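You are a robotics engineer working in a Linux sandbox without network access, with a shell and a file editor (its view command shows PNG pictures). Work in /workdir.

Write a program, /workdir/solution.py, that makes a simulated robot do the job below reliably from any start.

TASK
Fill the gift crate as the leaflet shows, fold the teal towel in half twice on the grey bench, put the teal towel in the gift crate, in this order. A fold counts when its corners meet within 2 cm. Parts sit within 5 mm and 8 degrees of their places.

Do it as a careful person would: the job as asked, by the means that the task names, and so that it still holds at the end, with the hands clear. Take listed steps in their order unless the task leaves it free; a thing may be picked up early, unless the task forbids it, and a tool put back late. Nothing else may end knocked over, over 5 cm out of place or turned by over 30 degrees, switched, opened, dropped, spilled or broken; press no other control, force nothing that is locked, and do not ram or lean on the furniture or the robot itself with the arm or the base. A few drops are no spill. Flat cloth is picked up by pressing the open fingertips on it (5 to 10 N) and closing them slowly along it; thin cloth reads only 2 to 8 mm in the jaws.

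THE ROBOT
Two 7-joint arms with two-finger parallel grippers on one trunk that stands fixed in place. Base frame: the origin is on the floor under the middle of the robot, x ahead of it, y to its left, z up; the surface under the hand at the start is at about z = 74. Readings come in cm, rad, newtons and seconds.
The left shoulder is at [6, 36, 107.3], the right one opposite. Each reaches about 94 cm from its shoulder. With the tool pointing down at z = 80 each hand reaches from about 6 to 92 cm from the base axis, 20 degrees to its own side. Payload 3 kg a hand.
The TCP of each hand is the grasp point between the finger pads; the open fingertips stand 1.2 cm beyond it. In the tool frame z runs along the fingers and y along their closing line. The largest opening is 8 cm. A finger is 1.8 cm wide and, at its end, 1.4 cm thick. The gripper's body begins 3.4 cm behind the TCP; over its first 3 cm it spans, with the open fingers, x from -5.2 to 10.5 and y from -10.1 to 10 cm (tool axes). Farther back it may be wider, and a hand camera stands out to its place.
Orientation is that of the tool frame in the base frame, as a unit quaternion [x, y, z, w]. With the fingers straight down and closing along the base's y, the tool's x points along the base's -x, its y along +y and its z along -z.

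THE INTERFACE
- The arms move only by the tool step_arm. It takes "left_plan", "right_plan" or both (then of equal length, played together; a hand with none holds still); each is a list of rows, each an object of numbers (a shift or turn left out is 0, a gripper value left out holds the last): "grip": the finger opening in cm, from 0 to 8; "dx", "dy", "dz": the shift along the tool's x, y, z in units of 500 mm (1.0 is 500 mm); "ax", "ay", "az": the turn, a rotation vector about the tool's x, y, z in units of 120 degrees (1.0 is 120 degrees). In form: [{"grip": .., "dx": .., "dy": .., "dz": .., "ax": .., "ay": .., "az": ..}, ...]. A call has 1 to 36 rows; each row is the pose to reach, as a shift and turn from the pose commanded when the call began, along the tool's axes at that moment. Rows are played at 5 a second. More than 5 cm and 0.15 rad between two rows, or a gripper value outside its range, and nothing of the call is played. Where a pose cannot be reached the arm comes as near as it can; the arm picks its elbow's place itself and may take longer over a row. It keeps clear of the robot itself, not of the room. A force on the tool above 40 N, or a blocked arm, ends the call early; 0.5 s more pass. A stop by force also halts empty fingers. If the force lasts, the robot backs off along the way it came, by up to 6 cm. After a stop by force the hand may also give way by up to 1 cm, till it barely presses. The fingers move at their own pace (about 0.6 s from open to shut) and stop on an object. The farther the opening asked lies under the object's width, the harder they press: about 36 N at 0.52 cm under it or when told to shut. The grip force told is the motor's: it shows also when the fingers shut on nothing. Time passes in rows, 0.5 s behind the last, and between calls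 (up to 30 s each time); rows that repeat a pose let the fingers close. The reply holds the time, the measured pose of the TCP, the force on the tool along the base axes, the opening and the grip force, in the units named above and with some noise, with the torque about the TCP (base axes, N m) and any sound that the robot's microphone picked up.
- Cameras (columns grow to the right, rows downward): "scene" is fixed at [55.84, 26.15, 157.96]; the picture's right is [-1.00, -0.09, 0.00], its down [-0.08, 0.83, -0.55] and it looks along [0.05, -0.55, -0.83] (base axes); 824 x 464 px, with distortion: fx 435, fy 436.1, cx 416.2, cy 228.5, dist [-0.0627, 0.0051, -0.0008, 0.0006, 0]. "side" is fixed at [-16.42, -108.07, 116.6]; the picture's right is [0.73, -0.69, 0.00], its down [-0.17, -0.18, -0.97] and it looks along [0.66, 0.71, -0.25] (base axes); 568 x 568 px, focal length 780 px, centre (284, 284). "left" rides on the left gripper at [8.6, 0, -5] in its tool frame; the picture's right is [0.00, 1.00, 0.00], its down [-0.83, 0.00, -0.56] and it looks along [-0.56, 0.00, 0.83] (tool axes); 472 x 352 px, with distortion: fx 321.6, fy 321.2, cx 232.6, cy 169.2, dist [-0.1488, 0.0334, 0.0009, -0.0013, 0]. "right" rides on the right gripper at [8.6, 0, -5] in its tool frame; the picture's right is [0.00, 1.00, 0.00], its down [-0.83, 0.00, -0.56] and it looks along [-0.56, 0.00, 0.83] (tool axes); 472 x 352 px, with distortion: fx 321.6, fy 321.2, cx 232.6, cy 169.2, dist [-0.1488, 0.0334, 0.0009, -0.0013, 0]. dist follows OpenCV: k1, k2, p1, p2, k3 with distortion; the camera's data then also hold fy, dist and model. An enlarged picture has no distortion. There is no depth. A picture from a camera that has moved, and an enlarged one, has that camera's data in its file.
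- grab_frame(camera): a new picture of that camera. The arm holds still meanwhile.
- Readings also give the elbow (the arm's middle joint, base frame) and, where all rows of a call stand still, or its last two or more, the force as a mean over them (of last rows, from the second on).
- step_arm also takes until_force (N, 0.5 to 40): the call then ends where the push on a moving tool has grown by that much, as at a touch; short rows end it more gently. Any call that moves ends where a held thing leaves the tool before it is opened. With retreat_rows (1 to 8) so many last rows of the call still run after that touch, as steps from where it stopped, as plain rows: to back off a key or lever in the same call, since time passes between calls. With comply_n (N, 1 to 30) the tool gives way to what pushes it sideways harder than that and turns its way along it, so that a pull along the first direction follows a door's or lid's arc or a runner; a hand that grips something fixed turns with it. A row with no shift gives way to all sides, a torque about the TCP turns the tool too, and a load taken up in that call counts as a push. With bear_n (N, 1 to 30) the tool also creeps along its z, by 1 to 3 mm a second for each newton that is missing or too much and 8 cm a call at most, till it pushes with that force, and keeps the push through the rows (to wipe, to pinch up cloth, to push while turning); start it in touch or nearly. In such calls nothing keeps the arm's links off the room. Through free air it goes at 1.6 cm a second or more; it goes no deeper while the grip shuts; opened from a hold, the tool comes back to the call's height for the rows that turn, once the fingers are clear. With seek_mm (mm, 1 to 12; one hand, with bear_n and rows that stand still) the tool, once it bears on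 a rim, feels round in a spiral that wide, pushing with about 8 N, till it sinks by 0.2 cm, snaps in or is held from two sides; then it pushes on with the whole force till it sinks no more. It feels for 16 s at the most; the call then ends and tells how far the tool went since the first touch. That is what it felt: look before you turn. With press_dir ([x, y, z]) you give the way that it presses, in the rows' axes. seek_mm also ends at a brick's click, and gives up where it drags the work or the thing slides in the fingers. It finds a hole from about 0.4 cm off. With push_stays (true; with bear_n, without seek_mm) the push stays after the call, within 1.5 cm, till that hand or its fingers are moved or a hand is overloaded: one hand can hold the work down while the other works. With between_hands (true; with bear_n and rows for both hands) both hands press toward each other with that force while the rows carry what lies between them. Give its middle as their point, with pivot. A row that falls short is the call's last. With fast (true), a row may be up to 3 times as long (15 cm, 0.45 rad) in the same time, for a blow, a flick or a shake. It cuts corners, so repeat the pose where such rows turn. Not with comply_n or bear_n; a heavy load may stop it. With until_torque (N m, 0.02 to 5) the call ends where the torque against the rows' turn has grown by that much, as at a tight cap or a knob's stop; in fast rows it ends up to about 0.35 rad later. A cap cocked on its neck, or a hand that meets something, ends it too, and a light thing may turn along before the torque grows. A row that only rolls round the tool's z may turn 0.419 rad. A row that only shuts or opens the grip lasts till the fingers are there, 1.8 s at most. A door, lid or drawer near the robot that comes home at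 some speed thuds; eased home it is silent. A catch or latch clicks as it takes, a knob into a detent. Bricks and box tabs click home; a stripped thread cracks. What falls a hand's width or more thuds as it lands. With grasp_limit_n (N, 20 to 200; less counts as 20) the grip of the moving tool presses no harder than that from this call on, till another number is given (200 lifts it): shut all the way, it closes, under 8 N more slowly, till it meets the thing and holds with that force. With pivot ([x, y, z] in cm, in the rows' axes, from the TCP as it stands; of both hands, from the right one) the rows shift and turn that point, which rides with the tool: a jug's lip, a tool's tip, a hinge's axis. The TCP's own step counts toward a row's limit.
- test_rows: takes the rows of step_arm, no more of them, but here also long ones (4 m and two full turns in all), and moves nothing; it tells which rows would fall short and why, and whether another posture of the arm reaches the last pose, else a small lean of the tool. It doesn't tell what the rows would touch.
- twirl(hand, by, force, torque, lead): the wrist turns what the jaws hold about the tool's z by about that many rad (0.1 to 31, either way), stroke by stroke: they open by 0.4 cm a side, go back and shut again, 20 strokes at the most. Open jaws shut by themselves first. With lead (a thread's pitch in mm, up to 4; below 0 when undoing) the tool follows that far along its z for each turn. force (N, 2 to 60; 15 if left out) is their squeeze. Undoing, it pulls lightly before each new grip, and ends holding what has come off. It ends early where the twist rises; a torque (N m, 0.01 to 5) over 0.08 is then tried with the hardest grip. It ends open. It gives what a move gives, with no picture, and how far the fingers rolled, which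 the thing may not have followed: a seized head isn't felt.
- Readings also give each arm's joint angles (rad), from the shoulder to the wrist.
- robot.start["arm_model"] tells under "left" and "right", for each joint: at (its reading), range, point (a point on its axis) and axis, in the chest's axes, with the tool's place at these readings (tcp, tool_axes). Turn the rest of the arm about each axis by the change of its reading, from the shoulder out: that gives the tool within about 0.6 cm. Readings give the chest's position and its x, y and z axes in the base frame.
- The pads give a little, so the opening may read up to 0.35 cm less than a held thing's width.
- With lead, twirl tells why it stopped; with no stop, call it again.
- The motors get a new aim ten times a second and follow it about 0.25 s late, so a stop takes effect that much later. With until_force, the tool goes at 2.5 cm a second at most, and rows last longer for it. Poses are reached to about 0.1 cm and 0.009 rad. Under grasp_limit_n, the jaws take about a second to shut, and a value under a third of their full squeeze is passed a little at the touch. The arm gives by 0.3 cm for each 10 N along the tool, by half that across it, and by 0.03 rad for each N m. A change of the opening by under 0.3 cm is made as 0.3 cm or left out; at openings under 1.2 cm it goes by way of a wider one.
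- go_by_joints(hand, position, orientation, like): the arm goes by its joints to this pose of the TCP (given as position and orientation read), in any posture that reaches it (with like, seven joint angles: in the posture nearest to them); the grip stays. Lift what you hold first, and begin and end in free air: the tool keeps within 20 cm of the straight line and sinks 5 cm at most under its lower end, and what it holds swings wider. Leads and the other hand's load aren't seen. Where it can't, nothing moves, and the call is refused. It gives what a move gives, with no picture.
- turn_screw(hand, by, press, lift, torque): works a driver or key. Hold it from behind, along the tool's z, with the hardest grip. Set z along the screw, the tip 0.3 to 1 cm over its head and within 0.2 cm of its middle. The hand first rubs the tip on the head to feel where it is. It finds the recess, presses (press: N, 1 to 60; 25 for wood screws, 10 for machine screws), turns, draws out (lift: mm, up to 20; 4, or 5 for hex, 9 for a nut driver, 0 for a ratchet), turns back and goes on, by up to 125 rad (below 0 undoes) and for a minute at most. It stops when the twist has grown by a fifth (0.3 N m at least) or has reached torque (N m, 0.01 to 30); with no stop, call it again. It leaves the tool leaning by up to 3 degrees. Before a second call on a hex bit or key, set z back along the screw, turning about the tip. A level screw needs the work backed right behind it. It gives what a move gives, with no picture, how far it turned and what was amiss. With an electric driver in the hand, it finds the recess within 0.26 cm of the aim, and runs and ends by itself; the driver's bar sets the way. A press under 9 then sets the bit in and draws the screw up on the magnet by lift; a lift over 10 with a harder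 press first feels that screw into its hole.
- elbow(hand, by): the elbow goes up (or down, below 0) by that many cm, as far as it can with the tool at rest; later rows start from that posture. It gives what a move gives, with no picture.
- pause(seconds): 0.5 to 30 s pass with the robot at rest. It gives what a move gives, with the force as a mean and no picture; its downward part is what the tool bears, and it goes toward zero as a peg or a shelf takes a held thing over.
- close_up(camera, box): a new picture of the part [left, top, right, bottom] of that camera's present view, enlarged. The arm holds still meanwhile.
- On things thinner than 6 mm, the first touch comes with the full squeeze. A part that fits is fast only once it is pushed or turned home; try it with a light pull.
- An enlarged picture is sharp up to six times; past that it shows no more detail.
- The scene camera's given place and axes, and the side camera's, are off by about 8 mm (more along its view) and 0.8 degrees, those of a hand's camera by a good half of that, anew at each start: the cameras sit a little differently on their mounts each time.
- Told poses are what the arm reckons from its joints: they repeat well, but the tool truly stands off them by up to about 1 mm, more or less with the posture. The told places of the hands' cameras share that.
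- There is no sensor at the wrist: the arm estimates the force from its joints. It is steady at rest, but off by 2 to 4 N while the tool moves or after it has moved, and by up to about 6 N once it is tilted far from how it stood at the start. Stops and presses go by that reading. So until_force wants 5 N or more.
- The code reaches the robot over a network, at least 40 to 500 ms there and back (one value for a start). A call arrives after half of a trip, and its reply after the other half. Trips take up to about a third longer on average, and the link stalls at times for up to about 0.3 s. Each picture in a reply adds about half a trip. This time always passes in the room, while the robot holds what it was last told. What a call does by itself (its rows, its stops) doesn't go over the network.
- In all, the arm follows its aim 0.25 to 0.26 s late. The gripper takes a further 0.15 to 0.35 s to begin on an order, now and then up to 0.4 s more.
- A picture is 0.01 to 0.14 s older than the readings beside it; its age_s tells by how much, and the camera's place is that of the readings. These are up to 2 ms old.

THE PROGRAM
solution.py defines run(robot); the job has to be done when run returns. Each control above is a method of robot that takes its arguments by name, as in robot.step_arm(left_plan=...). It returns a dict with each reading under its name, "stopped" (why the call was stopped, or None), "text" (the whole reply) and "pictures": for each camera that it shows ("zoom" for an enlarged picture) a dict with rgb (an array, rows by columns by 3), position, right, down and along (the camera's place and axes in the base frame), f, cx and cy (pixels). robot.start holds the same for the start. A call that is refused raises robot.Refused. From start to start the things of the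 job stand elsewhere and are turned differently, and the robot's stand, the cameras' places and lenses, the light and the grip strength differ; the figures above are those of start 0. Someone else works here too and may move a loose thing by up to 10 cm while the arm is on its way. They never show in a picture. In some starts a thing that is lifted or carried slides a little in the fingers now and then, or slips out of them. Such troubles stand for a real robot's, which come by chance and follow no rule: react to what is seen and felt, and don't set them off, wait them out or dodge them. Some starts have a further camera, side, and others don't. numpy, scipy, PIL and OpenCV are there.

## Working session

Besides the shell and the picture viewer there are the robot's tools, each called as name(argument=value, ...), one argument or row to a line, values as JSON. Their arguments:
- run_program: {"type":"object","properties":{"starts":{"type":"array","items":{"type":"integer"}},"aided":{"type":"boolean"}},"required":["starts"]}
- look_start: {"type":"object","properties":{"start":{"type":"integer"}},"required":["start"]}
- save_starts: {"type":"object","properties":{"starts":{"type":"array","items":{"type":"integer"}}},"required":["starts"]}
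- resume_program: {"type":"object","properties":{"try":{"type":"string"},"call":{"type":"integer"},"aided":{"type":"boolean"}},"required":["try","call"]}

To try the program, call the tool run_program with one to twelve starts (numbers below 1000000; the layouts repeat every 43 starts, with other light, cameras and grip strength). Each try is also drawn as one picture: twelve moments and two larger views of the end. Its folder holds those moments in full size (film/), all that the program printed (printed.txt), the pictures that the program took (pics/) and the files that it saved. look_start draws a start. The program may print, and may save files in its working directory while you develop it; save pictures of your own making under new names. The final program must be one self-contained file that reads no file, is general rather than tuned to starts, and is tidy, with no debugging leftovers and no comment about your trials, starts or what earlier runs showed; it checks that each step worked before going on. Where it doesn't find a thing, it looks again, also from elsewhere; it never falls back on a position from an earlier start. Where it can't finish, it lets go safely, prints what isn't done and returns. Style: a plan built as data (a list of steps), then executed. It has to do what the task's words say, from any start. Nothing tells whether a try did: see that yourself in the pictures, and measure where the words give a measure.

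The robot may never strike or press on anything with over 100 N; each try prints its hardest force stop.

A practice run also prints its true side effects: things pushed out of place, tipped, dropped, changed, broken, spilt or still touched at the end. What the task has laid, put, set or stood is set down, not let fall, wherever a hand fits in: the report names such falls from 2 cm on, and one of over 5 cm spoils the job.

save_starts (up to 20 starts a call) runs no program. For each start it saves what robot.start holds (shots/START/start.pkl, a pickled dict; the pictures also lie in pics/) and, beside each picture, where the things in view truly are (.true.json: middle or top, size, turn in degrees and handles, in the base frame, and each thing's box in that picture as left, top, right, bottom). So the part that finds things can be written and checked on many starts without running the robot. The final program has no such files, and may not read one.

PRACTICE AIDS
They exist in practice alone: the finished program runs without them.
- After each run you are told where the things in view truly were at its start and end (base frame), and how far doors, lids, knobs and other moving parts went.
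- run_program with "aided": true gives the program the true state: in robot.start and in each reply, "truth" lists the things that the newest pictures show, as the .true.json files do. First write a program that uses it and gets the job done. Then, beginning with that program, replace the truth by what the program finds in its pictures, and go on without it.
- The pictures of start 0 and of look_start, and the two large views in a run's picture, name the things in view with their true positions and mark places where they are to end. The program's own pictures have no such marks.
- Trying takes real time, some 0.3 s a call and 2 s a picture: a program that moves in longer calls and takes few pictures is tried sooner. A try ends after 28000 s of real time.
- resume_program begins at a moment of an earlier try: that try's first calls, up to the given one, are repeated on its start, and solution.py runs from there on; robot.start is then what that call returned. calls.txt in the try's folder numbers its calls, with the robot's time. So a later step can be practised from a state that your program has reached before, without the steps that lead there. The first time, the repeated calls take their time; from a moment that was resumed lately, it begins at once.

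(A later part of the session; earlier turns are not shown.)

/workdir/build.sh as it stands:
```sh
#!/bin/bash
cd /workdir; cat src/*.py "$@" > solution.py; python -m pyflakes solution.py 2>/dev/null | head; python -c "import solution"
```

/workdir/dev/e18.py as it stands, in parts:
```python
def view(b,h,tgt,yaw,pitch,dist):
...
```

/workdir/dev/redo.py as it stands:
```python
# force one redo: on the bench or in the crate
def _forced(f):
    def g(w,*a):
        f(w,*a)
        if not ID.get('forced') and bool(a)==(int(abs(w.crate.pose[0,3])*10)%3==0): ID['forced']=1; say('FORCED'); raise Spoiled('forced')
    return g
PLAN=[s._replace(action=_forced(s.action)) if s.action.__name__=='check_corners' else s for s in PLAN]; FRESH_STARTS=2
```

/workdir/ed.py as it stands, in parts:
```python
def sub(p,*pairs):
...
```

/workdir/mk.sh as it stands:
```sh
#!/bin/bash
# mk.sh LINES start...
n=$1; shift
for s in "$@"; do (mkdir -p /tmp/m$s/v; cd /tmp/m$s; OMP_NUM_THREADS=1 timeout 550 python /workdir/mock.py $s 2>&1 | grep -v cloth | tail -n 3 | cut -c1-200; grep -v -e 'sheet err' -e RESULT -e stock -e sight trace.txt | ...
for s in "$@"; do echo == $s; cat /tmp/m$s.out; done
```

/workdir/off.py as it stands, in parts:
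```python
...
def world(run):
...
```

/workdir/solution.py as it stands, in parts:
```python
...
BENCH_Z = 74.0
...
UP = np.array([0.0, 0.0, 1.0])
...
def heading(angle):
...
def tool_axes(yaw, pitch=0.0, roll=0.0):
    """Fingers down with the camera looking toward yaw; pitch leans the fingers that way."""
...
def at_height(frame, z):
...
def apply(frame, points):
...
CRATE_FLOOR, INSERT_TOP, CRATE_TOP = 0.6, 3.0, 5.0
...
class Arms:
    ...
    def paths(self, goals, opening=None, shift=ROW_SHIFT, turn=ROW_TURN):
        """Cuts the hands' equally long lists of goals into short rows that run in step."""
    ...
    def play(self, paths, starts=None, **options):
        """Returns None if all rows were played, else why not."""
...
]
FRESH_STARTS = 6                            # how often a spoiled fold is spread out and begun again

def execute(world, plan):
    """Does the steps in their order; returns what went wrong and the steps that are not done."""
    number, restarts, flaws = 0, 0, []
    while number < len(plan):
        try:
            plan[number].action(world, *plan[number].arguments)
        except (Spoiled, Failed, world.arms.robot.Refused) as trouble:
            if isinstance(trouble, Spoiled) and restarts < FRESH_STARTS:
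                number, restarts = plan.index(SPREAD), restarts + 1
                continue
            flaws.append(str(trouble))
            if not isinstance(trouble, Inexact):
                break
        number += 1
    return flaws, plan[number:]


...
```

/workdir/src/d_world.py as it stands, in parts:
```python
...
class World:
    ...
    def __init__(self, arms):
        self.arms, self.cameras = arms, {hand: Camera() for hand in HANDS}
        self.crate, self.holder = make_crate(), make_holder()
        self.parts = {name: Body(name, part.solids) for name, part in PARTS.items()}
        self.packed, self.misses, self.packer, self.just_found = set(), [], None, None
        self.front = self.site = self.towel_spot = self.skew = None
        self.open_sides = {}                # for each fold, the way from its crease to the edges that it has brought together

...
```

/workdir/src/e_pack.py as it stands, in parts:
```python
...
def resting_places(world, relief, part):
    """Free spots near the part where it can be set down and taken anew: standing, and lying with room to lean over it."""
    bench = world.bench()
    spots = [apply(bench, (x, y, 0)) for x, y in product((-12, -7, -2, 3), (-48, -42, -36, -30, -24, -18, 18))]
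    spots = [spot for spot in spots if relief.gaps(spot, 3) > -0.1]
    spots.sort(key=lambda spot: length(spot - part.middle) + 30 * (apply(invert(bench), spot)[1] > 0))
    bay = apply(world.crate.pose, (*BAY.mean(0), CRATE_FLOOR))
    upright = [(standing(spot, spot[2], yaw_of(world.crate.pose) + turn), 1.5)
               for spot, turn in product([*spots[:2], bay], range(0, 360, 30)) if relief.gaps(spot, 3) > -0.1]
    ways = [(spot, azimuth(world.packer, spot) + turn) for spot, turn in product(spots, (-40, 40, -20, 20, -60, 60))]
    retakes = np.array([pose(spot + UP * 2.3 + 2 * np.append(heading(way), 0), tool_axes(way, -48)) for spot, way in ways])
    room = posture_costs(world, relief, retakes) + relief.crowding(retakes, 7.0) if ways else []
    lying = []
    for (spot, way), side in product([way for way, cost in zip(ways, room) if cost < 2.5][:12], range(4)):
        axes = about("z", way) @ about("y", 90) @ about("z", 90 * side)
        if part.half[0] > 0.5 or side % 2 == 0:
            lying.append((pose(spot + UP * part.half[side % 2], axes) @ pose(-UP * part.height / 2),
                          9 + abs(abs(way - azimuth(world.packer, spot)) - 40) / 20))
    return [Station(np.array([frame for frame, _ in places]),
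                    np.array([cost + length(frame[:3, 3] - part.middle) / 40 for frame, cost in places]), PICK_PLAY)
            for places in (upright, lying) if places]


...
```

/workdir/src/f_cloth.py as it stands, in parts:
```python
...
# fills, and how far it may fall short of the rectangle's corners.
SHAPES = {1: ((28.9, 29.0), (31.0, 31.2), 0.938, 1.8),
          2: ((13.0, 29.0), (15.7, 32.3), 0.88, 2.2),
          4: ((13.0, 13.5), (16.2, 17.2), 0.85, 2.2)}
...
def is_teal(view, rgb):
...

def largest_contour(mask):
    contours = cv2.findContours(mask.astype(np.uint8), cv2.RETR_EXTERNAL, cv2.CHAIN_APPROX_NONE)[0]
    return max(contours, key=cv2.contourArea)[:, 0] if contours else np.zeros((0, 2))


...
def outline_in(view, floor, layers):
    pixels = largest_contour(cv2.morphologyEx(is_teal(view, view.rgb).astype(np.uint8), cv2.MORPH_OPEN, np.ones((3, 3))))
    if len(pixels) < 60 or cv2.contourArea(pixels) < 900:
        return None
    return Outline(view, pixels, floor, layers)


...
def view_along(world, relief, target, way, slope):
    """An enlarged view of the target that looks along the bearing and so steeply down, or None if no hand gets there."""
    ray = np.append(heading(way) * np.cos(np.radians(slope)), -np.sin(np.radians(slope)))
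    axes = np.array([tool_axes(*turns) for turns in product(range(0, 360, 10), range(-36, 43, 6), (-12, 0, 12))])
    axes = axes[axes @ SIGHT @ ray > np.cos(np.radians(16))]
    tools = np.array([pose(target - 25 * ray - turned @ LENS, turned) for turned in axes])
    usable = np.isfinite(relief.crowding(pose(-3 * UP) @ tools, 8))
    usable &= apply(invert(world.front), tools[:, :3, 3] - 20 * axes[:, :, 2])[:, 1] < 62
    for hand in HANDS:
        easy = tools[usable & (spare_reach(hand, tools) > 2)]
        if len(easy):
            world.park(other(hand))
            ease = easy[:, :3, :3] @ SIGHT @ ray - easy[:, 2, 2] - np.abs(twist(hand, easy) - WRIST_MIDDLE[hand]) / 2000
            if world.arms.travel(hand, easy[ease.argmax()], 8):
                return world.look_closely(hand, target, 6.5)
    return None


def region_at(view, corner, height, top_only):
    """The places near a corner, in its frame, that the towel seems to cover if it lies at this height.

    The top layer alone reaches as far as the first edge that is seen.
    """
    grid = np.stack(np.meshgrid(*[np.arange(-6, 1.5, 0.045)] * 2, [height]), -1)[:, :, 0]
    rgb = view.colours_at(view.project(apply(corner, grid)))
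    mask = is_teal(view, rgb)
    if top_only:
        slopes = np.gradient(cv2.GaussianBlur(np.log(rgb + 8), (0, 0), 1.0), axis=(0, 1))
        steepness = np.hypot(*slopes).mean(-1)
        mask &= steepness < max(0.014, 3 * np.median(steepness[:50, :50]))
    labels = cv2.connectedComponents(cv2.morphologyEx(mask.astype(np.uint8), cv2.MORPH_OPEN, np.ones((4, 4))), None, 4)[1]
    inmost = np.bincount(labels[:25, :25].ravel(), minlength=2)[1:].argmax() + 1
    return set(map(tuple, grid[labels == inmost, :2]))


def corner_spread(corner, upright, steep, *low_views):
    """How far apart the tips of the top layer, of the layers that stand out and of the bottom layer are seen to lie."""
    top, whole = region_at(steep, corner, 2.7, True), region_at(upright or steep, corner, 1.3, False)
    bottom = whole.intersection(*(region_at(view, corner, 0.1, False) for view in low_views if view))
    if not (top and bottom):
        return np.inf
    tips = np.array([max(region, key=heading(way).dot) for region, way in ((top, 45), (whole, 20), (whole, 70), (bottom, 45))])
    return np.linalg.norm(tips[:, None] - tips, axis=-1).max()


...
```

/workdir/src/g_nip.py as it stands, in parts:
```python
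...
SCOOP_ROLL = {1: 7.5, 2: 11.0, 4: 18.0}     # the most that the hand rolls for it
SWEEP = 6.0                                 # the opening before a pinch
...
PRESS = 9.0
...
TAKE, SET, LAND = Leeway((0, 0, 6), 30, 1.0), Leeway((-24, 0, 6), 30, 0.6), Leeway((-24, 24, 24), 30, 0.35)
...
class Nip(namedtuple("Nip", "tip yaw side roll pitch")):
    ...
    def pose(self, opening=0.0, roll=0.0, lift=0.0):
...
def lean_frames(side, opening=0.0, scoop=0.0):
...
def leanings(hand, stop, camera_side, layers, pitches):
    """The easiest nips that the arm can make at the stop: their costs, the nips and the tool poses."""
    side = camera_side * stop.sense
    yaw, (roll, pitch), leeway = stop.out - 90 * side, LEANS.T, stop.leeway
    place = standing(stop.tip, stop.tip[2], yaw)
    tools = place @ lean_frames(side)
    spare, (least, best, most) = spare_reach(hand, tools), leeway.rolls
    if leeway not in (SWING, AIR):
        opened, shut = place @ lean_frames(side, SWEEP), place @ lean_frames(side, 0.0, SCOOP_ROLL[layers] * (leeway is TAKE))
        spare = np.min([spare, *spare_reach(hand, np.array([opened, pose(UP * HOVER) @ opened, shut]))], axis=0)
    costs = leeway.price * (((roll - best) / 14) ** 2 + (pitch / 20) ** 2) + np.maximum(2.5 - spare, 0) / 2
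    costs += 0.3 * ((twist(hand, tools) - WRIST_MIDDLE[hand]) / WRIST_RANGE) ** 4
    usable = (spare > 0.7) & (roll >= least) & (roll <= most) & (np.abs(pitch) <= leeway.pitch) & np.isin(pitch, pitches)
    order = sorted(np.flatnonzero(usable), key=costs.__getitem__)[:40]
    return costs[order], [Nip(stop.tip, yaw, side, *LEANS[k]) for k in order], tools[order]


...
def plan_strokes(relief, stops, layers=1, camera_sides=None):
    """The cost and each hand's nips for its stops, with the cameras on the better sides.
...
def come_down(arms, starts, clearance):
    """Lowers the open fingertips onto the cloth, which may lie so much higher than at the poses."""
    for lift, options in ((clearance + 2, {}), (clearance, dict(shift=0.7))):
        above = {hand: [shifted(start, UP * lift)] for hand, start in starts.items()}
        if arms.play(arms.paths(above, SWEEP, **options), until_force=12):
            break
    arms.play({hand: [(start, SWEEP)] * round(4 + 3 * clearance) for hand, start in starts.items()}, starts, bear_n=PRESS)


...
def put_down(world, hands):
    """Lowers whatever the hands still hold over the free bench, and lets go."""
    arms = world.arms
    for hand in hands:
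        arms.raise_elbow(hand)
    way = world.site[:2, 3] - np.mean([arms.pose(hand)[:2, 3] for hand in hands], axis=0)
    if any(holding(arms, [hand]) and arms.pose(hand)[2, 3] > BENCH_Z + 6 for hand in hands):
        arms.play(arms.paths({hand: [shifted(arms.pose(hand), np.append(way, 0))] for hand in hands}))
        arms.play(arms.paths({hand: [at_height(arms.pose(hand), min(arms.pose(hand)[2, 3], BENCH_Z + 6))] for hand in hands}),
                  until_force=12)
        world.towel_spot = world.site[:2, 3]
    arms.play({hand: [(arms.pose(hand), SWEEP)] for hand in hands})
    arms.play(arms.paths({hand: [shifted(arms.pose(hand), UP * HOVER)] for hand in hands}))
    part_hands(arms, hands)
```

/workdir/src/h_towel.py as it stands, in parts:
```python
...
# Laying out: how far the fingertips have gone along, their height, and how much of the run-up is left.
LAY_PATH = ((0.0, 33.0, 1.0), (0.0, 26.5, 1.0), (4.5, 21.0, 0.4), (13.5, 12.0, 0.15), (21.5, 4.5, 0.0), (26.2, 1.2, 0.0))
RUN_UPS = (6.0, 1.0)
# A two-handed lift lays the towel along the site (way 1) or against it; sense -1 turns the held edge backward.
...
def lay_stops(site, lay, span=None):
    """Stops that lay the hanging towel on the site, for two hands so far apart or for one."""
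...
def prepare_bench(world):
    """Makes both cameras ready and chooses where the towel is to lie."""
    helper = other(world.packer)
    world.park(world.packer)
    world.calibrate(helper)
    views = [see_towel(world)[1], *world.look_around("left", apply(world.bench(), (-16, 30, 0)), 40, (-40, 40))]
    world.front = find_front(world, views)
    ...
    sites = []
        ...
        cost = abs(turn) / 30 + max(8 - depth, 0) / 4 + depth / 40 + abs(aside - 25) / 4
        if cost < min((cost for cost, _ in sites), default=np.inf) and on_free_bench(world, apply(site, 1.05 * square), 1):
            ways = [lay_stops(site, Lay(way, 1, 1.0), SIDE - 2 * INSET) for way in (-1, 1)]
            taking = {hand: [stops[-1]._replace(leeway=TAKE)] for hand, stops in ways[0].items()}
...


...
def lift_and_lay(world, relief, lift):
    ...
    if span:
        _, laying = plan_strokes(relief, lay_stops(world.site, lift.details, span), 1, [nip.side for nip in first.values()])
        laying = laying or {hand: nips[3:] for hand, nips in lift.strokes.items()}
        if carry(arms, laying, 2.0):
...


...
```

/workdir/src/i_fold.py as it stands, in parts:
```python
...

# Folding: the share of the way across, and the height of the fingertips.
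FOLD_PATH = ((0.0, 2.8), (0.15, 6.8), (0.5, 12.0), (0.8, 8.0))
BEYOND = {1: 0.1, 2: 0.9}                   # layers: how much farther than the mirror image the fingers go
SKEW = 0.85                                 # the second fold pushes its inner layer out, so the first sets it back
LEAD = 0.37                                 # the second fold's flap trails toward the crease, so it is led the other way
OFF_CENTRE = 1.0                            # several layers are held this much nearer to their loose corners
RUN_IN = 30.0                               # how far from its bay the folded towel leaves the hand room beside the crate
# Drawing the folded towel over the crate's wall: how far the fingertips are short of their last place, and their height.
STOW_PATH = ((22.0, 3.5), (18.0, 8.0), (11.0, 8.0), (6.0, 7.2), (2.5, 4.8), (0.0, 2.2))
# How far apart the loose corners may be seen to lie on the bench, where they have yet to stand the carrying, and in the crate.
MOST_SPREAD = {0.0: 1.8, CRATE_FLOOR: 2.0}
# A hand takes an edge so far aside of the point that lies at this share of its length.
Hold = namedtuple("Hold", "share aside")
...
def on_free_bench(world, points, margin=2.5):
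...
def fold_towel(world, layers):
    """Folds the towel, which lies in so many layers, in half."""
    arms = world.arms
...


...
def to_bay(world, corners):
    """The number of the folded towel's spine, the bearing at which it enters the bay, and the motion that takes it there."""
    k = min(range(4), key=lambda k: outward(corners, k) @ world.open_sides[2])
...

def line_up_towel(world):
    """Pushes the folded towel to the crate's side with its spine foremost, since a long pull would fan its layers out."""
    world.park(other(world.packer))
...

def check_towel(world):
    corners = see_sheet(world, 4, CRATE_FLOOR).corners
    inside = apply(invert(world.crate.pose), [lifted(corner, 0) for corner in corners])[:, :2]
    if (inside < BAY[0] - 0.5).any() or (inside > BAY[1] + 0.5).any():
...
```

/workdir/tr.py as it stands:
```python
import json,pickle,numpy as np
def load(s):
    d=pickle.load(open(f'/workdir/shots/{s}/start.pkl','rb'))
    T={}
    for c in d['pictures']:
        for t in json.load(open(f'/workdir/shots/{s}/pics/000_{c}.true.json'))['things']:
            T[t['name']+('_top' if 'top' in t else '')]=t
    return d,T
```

```bash
cd /workdir && cat > t_a.py <<'E'
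from ed import sub
import re,glob
sub('src/d_world.py',('''        self.open_sides = {}                # for each fold, the way from its crease to the edges that it has brought together''',
'''        self.open_sides = {}                # for each fold, the way from its crease to the edges that meet'''))
sub('src/e_pack.py',('''"""Free spots near the part where it can be set down and taken anew: standing, and lying with room to lean over it."""''',
'''"""Free spots where the part can be set down and taken anew: standing, and lying with room to lean over it."""'''),
('''    retakes = np.array([pose(spot + UP * 2.3 + 2 * np.append(heading(way), 0), tool_axes(way, -48)) for spot, way in ways])''',
'''    retakes = np.array([pose(spot + (*2 * heading(way), 2.3), tool_axes(way, -48)) for spot, way in ways])'''))
sub('src/f_cloth.py',('(31.0, 31.2), 0.938, 1.8),\n          2: ((13.0, 29.0), (15.7, 32.3)','(31.0, 31.2), 0.938, 1.8),\n          2: ((13.0, 29.0), (15.7, 31.1)'),
('''    pixels = largest_contour(cv2.morphologyEx(is_teal(view, view.rgb).astype(np.uint8), cv2.MORPH_OPEN, np.ones((3, 3))))
''','''    pixels = largest_contour(despeckled(is_teal(view, view.rgb), 3))
'''),
('''def largest_contour(mask):''','''def despeckled(mask, size):
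    return cv2.morphologyEx(mask.astype(np.uint8), cv2.MORPH_OPEN, np.ones((size, size)))


def largest_contour(mask):'''),
('cv2.connectedComponents(cv2.morphologyEx(mask.astype(np.uint8), cv2.MORPH_OPEN, np.ones((4, 4))), None, 4)','cv2.connectedComponents(despeckled(mask, 4), None, 4)'),
('''"""An enlarged view of the target that looks along the bearing and so steeply down, or None if no hand gets there."""''',
'''"""An enlarged view of the target along the bearing and so steeply down, or None if no hand gets there."""'''),
('''    tips = np.array([max(region, key=heading(way).dot) for region, way in ((top, 45), (whole, 20), (whole, 70), (bottom, 45))])''',
'''    tips = np.array([max(region, key=heading(way).dot)
                     for region, way in ((top, 45), (whole, 20), (whole, 70), (bottom, 45))])'''))
sub('src/g_nip.py',('''        opened, shut = place @ lean_frames(side, SWEEP), place @ lean_frames(side, 0.0, SCOOP_ROLL[layers] * (leeway is TAKE))
''','''        opened = place @ lean_frames(side, SWEEP)
        shut = place @ lean_frames(side, 0.0, SCOOP_ROLL[layers] * (leeway is TAKE))
'''),
('''    usable = (spare > 0.7) & (roll >= least) & (roll <= most) & (np.abs(pitch) <= leeway.pitch) & np.isin(pitch, pitches)
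''','''    usable = (spare > 0.7) & (roll >= least) & (roll <= most)
    usable &= (np.abs(pitch) <= leeway.pitch) & np.isin(pitch, pitches)
'''),
('''    arms.play({hand: [(start, SWEEP)] * round(4 + 3 * clearance) for hand, start in starts.items()}, starts, bear_n=PRESS)
''','''    rows = round(4 + 3 * clearance)
    arms.play({hand: [(start, SWEEP)] * rows for hand, start in starts.items()}, starts, bear_n=PRESS)
'''),
('''        arms.play(arms.paths({hand: [at_height(arms.pose(hand), min(arms.pose(hand)[2, 3], BENCH_Z + 6))] for hand in hands}),
                  until_force=12)
''','''        low = {hand: [at_height(arms.pose(hand), min(arms.pose(hand)[2, 3], BENCH_Z + 6))] for hand in hands}
        arms.play(arms.paths(low), until_force=12)
'''))
sub('src/h_towel.py',('''(4.5, 21.0, 0.4), (13.5, 12.0, 0.15), (21.5''','''(4.5, 21.0, 0.4),
            (13.5, 12.0, 0.15), (21.5'''),
('''        if cost < min((cost for cost, _ in sites), default=np.inf) and on_free_bench(world, apply(site, 1.05 * square), 1):
''','''        promising = all(cost < known for known, _ in sites)
        if promising and on_free_bench(world, apply(site, 1.05 * square), 1):
'''),
('''        _, laying = plan_strokes(relief, lay_stops(world.site, lift.details, span), 1, [nip.side for nip in first.values()])
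''','''        camera_sides = [nip.side for nip in first.values()]
        _, laying = plan_strokes(relief, lay_stops(world.site, lift.details, span), 1, camera_sides)
'''))
sub('src/i_fold.py',(('# Folding: the share','# A hand takes an edge'),'''# Folding: the share of the way across, and the height of the fingertips.
FOLD_PATH = ((0.0, 2.8), (0.15, 6.8), (0.5, 12.0), (0.8, 8.0))
BEYOND = {1: 0.1, 2: 0.9}                   # layers: how much farther than the mirror image the fingers go
SKEW = 0.85                                 # the second fold pushes its inner layer out, so the first sets it back
LEAD = 0.37                                 # the second fold's flap trails toward the crease, so it is led away
OFF_CENTRE = 1.0                            # several layers are held this much nearer to their loose corners
RUN_IN = 30.0                               # this far from its bay, the towel leaves the hand room beside the crate
# Drawing the towel over the crate's wall: how far the fingertips are short of their last place, and their height.
STOW_PATH = ((22.0, 3.5), (18.0, 8.0), (11.0, 8.0), (6.0, 7.2), (2.5, 4.8), (0.0, 2.2))
# How far apart the corners may be seen to lie: on the bench, where they have yet to be carried, and in the crate.
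MOST_SPREAD = {0.0: 1.8, CRATE_FLOOR: 2.0}
'''),
('''"""The number of the folded towel's spine, the bearing at which it enters the bay, and the motion that takes it there."""''',
'''"""The number of the folded towel's spine, the bearing at which it enters the bay, and the motion to there."""'''),
('''"""Pushes the folded towel to the crate's side with its spine foremost, since a long pull would fan its layers out."""''',
'''"""Pushes the folded towel to the crate's side, spine foremost, since a long pull would fan its layers out."""'''),
('''"""Folds the towel, which lies in so many layers, in half."""''','''"""Checks that the towel lies neatly in so many layers, and folds it in half."""'''),
('''def check_towel(world):
''','''def check_towel(world):
    """Looks whether the towel lies folded and wholly inside its bay."""
'''))
for f in glob.glob('src/*.py'):
    t=open(f).read(); t=re.sub(r'\n{4,}','\n\n\n',t).replace('FRESH_STARTS = 6                            #','MOST_REDOS = 6                              #').replace('FRESH_STARTS','MOST_REDOS').replace('restarts','redos')
    open(f,'w').write(t.rstrip('\n')+'\n'+('' if 'z_run' in f else '\n\n'))
E
python t_a.py; sed -i 's/FRESH_STARTS/MOST_REDOS/' dev/only.py dev/redo.py; ./build.sh; awk 'length>120{print FILENAME":"FNR": "length}' src/*.py; python - <<'E'
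import ast,re,collections
t=open('/workdir/solution.py').read(); tree=ast.parse(t)
names=set()
for n in ast.walk(tree):
    if isinstance(n,(ast.FunctionDef,ast.ClassDef)): names.add(n.name)
    if isinstance(n,ast.Attribute) and isinstance(n.ctx,ast.Store): names.add(n.attr)
for n in tree.body:
    if isinstance(n,ast.Assign): names|={x.id for tg in n.targets for x in ast.walk(tg) if isinstance(x,ast.Name)}
    if isinstance(n,(ast.Import,ast.ImportFrom)): names|={a.asname or a.name for a in n.names}
print([n for n in names if len(re.findall(r'\b'+n+r'\b',t))<2])
for n in ast.walk(tree):
    if isinstance(n,ast.FunctionDef):
        used={x.id for x in ast.walk(n) if isinstance(x,ast.Name) and isinstance(x.ctx,ast.Load)}
        st={x.id for x in ast.walk(n) if isinstance(x,ast.Name) and isinstance(x.ctx,ast.Store)}|{a.arg for a in n.args.args}
        u=st-used-{'_','self'}
        if u: print(n.name,u)
print(len(t.split('\n')), [n.name for n in ast.walk(tree) if isinstance(n,ast.FunctionDef) and not ast.get_docstring(n) and n.end_lineno-n.lineno>7])
E
grep -n -i -E "trial|\bruns?\b.*#|#.*\b(start|run|tri|test|layout)" solution.py | head
```

```text
[]
2523 ['make_crate', 'make_hand', 'run', '__init__', 'project', '__init__', 'rows', '__init__', '__init__']
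1115:            trial = part.at(frame)
1116:            share = self.settle(trial, views) if tumbled else self.stand(trial, views)
1117:            turn = upturn(trial, views, others) if tumbled and len(part.solids) == 1 else 0
1119:                trial.pose = trial.turned(about("x", turn))
1120:                share = self.settle(trial, views)
1121:            colours, cover = agreement(trial, views, others)
1124:                best, part.pose = quality, trial.pose
1131:        trial = part.at(part.pose)
1132:        share = align(trial, views, self.bodies(part), freedom(part.pose, slide=0.3, turn=0.06))
1133:        if share < 0.5 or length(trial.middle - part.middle) > 0.8:
```

```bash
cd /workdir && sed -i 's/\btrial\b/fitted/g' src/*.py && ./build.sh && awk 'length>120{print FILENAME":"FNR": "length}' src/*.py; python - <<'E'
from tr import load
import numpy as np
st,T=load(33)
for k,t in (T.items() if isinstance(T,dict) else [(t['name'],t) for t in T]): print(k,t.get('centre',t.get('top')),t.get('yaw'),t.get('size'))
E
ls -d runs/*start33 runs/*start76 runs/*start119 2>/dev/null; python mont.py v/a.png 2 0.9 shots/33/pics/000_scene.png shots/33/pics/000_side.png 2>&1 | tail -1
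```

```text
gift crate [67.1, 32.4, 76.5] -46.0 [22.2, 34.6, 5.0]
small shampoo bottle [85.3, 17.8, 78.8] -45.0 [3.2, 3.2, 8.8]
small body wash bottle [87.0, 24.1, 78.8] -45.0 [3.2, 3.2, 8.8]
small lotion bottle [80.8, 22.3, 78.8] -45.0 [3.2, 3.2, 8.8]
hand cream jar [69.3, 10.2, 76.6] -45.0 [4.4, 4.4, 4.4]
guest soap carton [79.0, 16.1, 77.5] -45.0 [5.8, 2.2, 6.2]
lip balm [76.3, 1.1, 77.3] -177.0 [1.9, 1.9, 6.6]
scent roller [72.3, 15.3, 78.4] -45.0 [1.9, 1.9, 8.0]
nail brush carton [77.1, 10.6, 77.0] -45.0 [5.6, 2.0, 5.2]
gift card [90.8, 27.9, 78.9] -45.0 [6.0, 0.3, 9.0]
teal towel [51.4, 52.1, 76.2] None None
grey bench_top [89.8, 35.4, 74.0] -45.0 [181.0, 79.0]
gift crate_top [62.4, 27.9, 74.6] -46.0 [21.0, 20.4]
runs/026_start33
runs/028_start33
runs/070_start33
```

View /workdir/v/a.png

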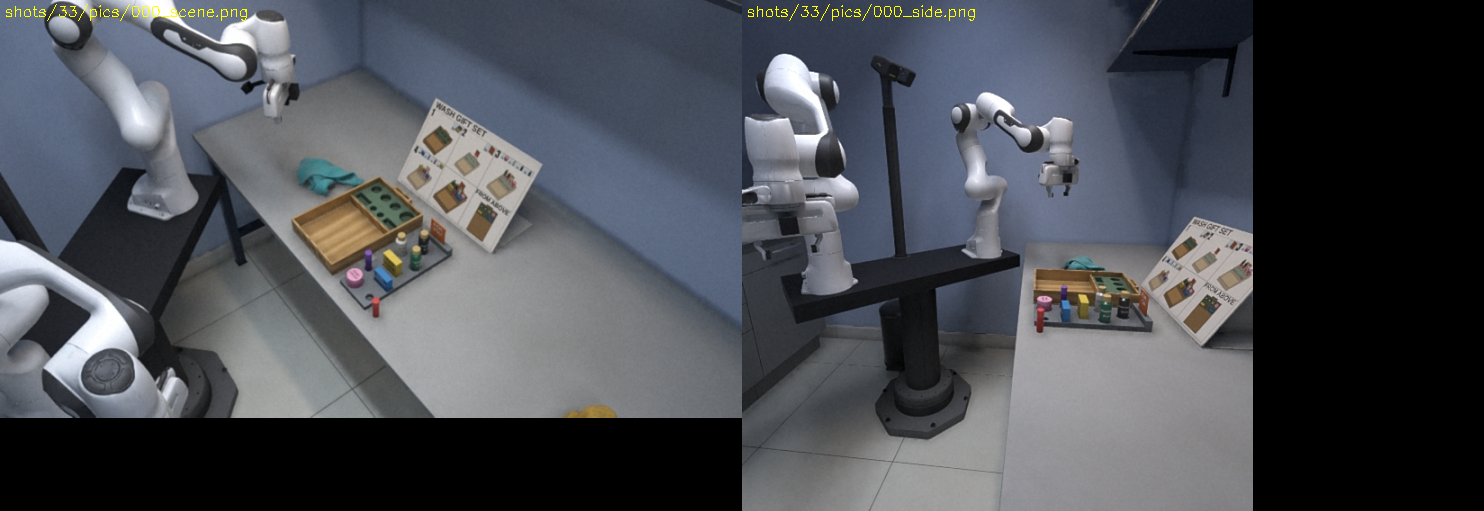

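```bash
cd /workdir && cut -c1-150 runs/070_start33/trace.txt | head -40
```

```text
19|27 stock left worst (0.2417824058330768, 'gift card')
21|40   SHORT []
24|44   SHORT []
34|60   q3 right -0.9 ['see_towel'] st ey-50 tw29
35|61   elbow right
35|61   q3 right -0.2 ['see_towel'] el ey-36 tw29
38|65 see L1 area 201 [13.64 23.62] gap 6.5 open 0.24 top 79.8 LOG 14
42|70 site [23. 40.] 0 front [54.05 19.45] 44.6 [True, True]
44|79 see L1 area 199 [13.62 23.71] gap 7.0 open 0.24 top 79.8 LOG 17
44|79 chose -10.5 shove [('l', 1, 0, 0, 148)] 
53|104   q3 left -0.9 ['shove'] st ey40 tw25
53|104   SHOVED 149 [-21.55  -2.46]
56|109   q3 left 0.6 ['see_towel'] go ey28 tw25
56|109   still wound left
58|111 see L1 area 245 [17.87 21.8 ] gap 5.7 open 0.3 top 79.3 LOG 18
58|111 no option
58|111 chose 0.0 None [('l', -1, 24, 0, 44)] 
63|126 pinch [('left', 0.46, 75.71, 0, 0, -43)]
72|143   hung
75|147 see L1 area 384 [20.97 30.91] gap 14.1 open 0.45 top 78.6 LOG 19
75|147 chose -17.2 shove [('l', 1, 0, 0, 122)] 
84|171   SHOVED 122 [ -7.77 -17.56]
85|172   q3 left -0.7 ['see_towel'] st ey41 tw3
87|176   q3 left 0.2 ['see_towel'] go ey33 tw3
89|177 see L1 area 437 [22.9 29. ] gap 14.2 open 0.51 top 78.0 LOG 20
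89|177 no option
89|177 chose 0.0 None [('l', -1, 24, 0, 44)] 
94|191 pinch [('left', 0.96, 76.71, 0, 0, -35)]
103|208   hung
106|212 see L1 area 270 [14.19 23.71] gap 3.5 open 0.31 top 78.0 LOG 21
106|212 chose -11.0 shove [('l', 1, 0, 0, 63)] 
115|233   SHOVED -72 [-10.98 -13.92]
118|237 see L1 area 276 [15.55 22.94] gap 2.5 open 0.32 top 77.9 LOG 22
118|237 no option
118|237 chose 0.0 None [('l', 1, 24, 0, 44)] 
123|253 pinch [('left', 1.25, 76.13, 0, 0, -63)]
132|270   hung
135|274 see L1 area 242 [19.48 20.38] gap 6.8 open 0.29 top 80.8 LOG 23
135|274 chose -10.3 shove [('l', 1, 0, 0, 107)] 
144|293   SHOVED 17 [ -5.37 -11.42]
```

```bash
cd /workdir && ./build.sh dev/hook.py dev/towel.py && ./mk.sh 200 0 17 2>&1 | grep -iE "error|Traceback|line |Trouble|carried|SPOILED" | head; ./build.sh; grep -c "TRUTH\|open(" solution.py; cp solution.py bak/clean_074.py; cp -r src bak/src13
```

```text
Trouble: the towel does not come flat.
SPOILED the towel's corners lie 2.1 cm apart
Trouble: the towel does not come flat.
SPOILED the towel's corners lie 2.3 cm apart
0
```

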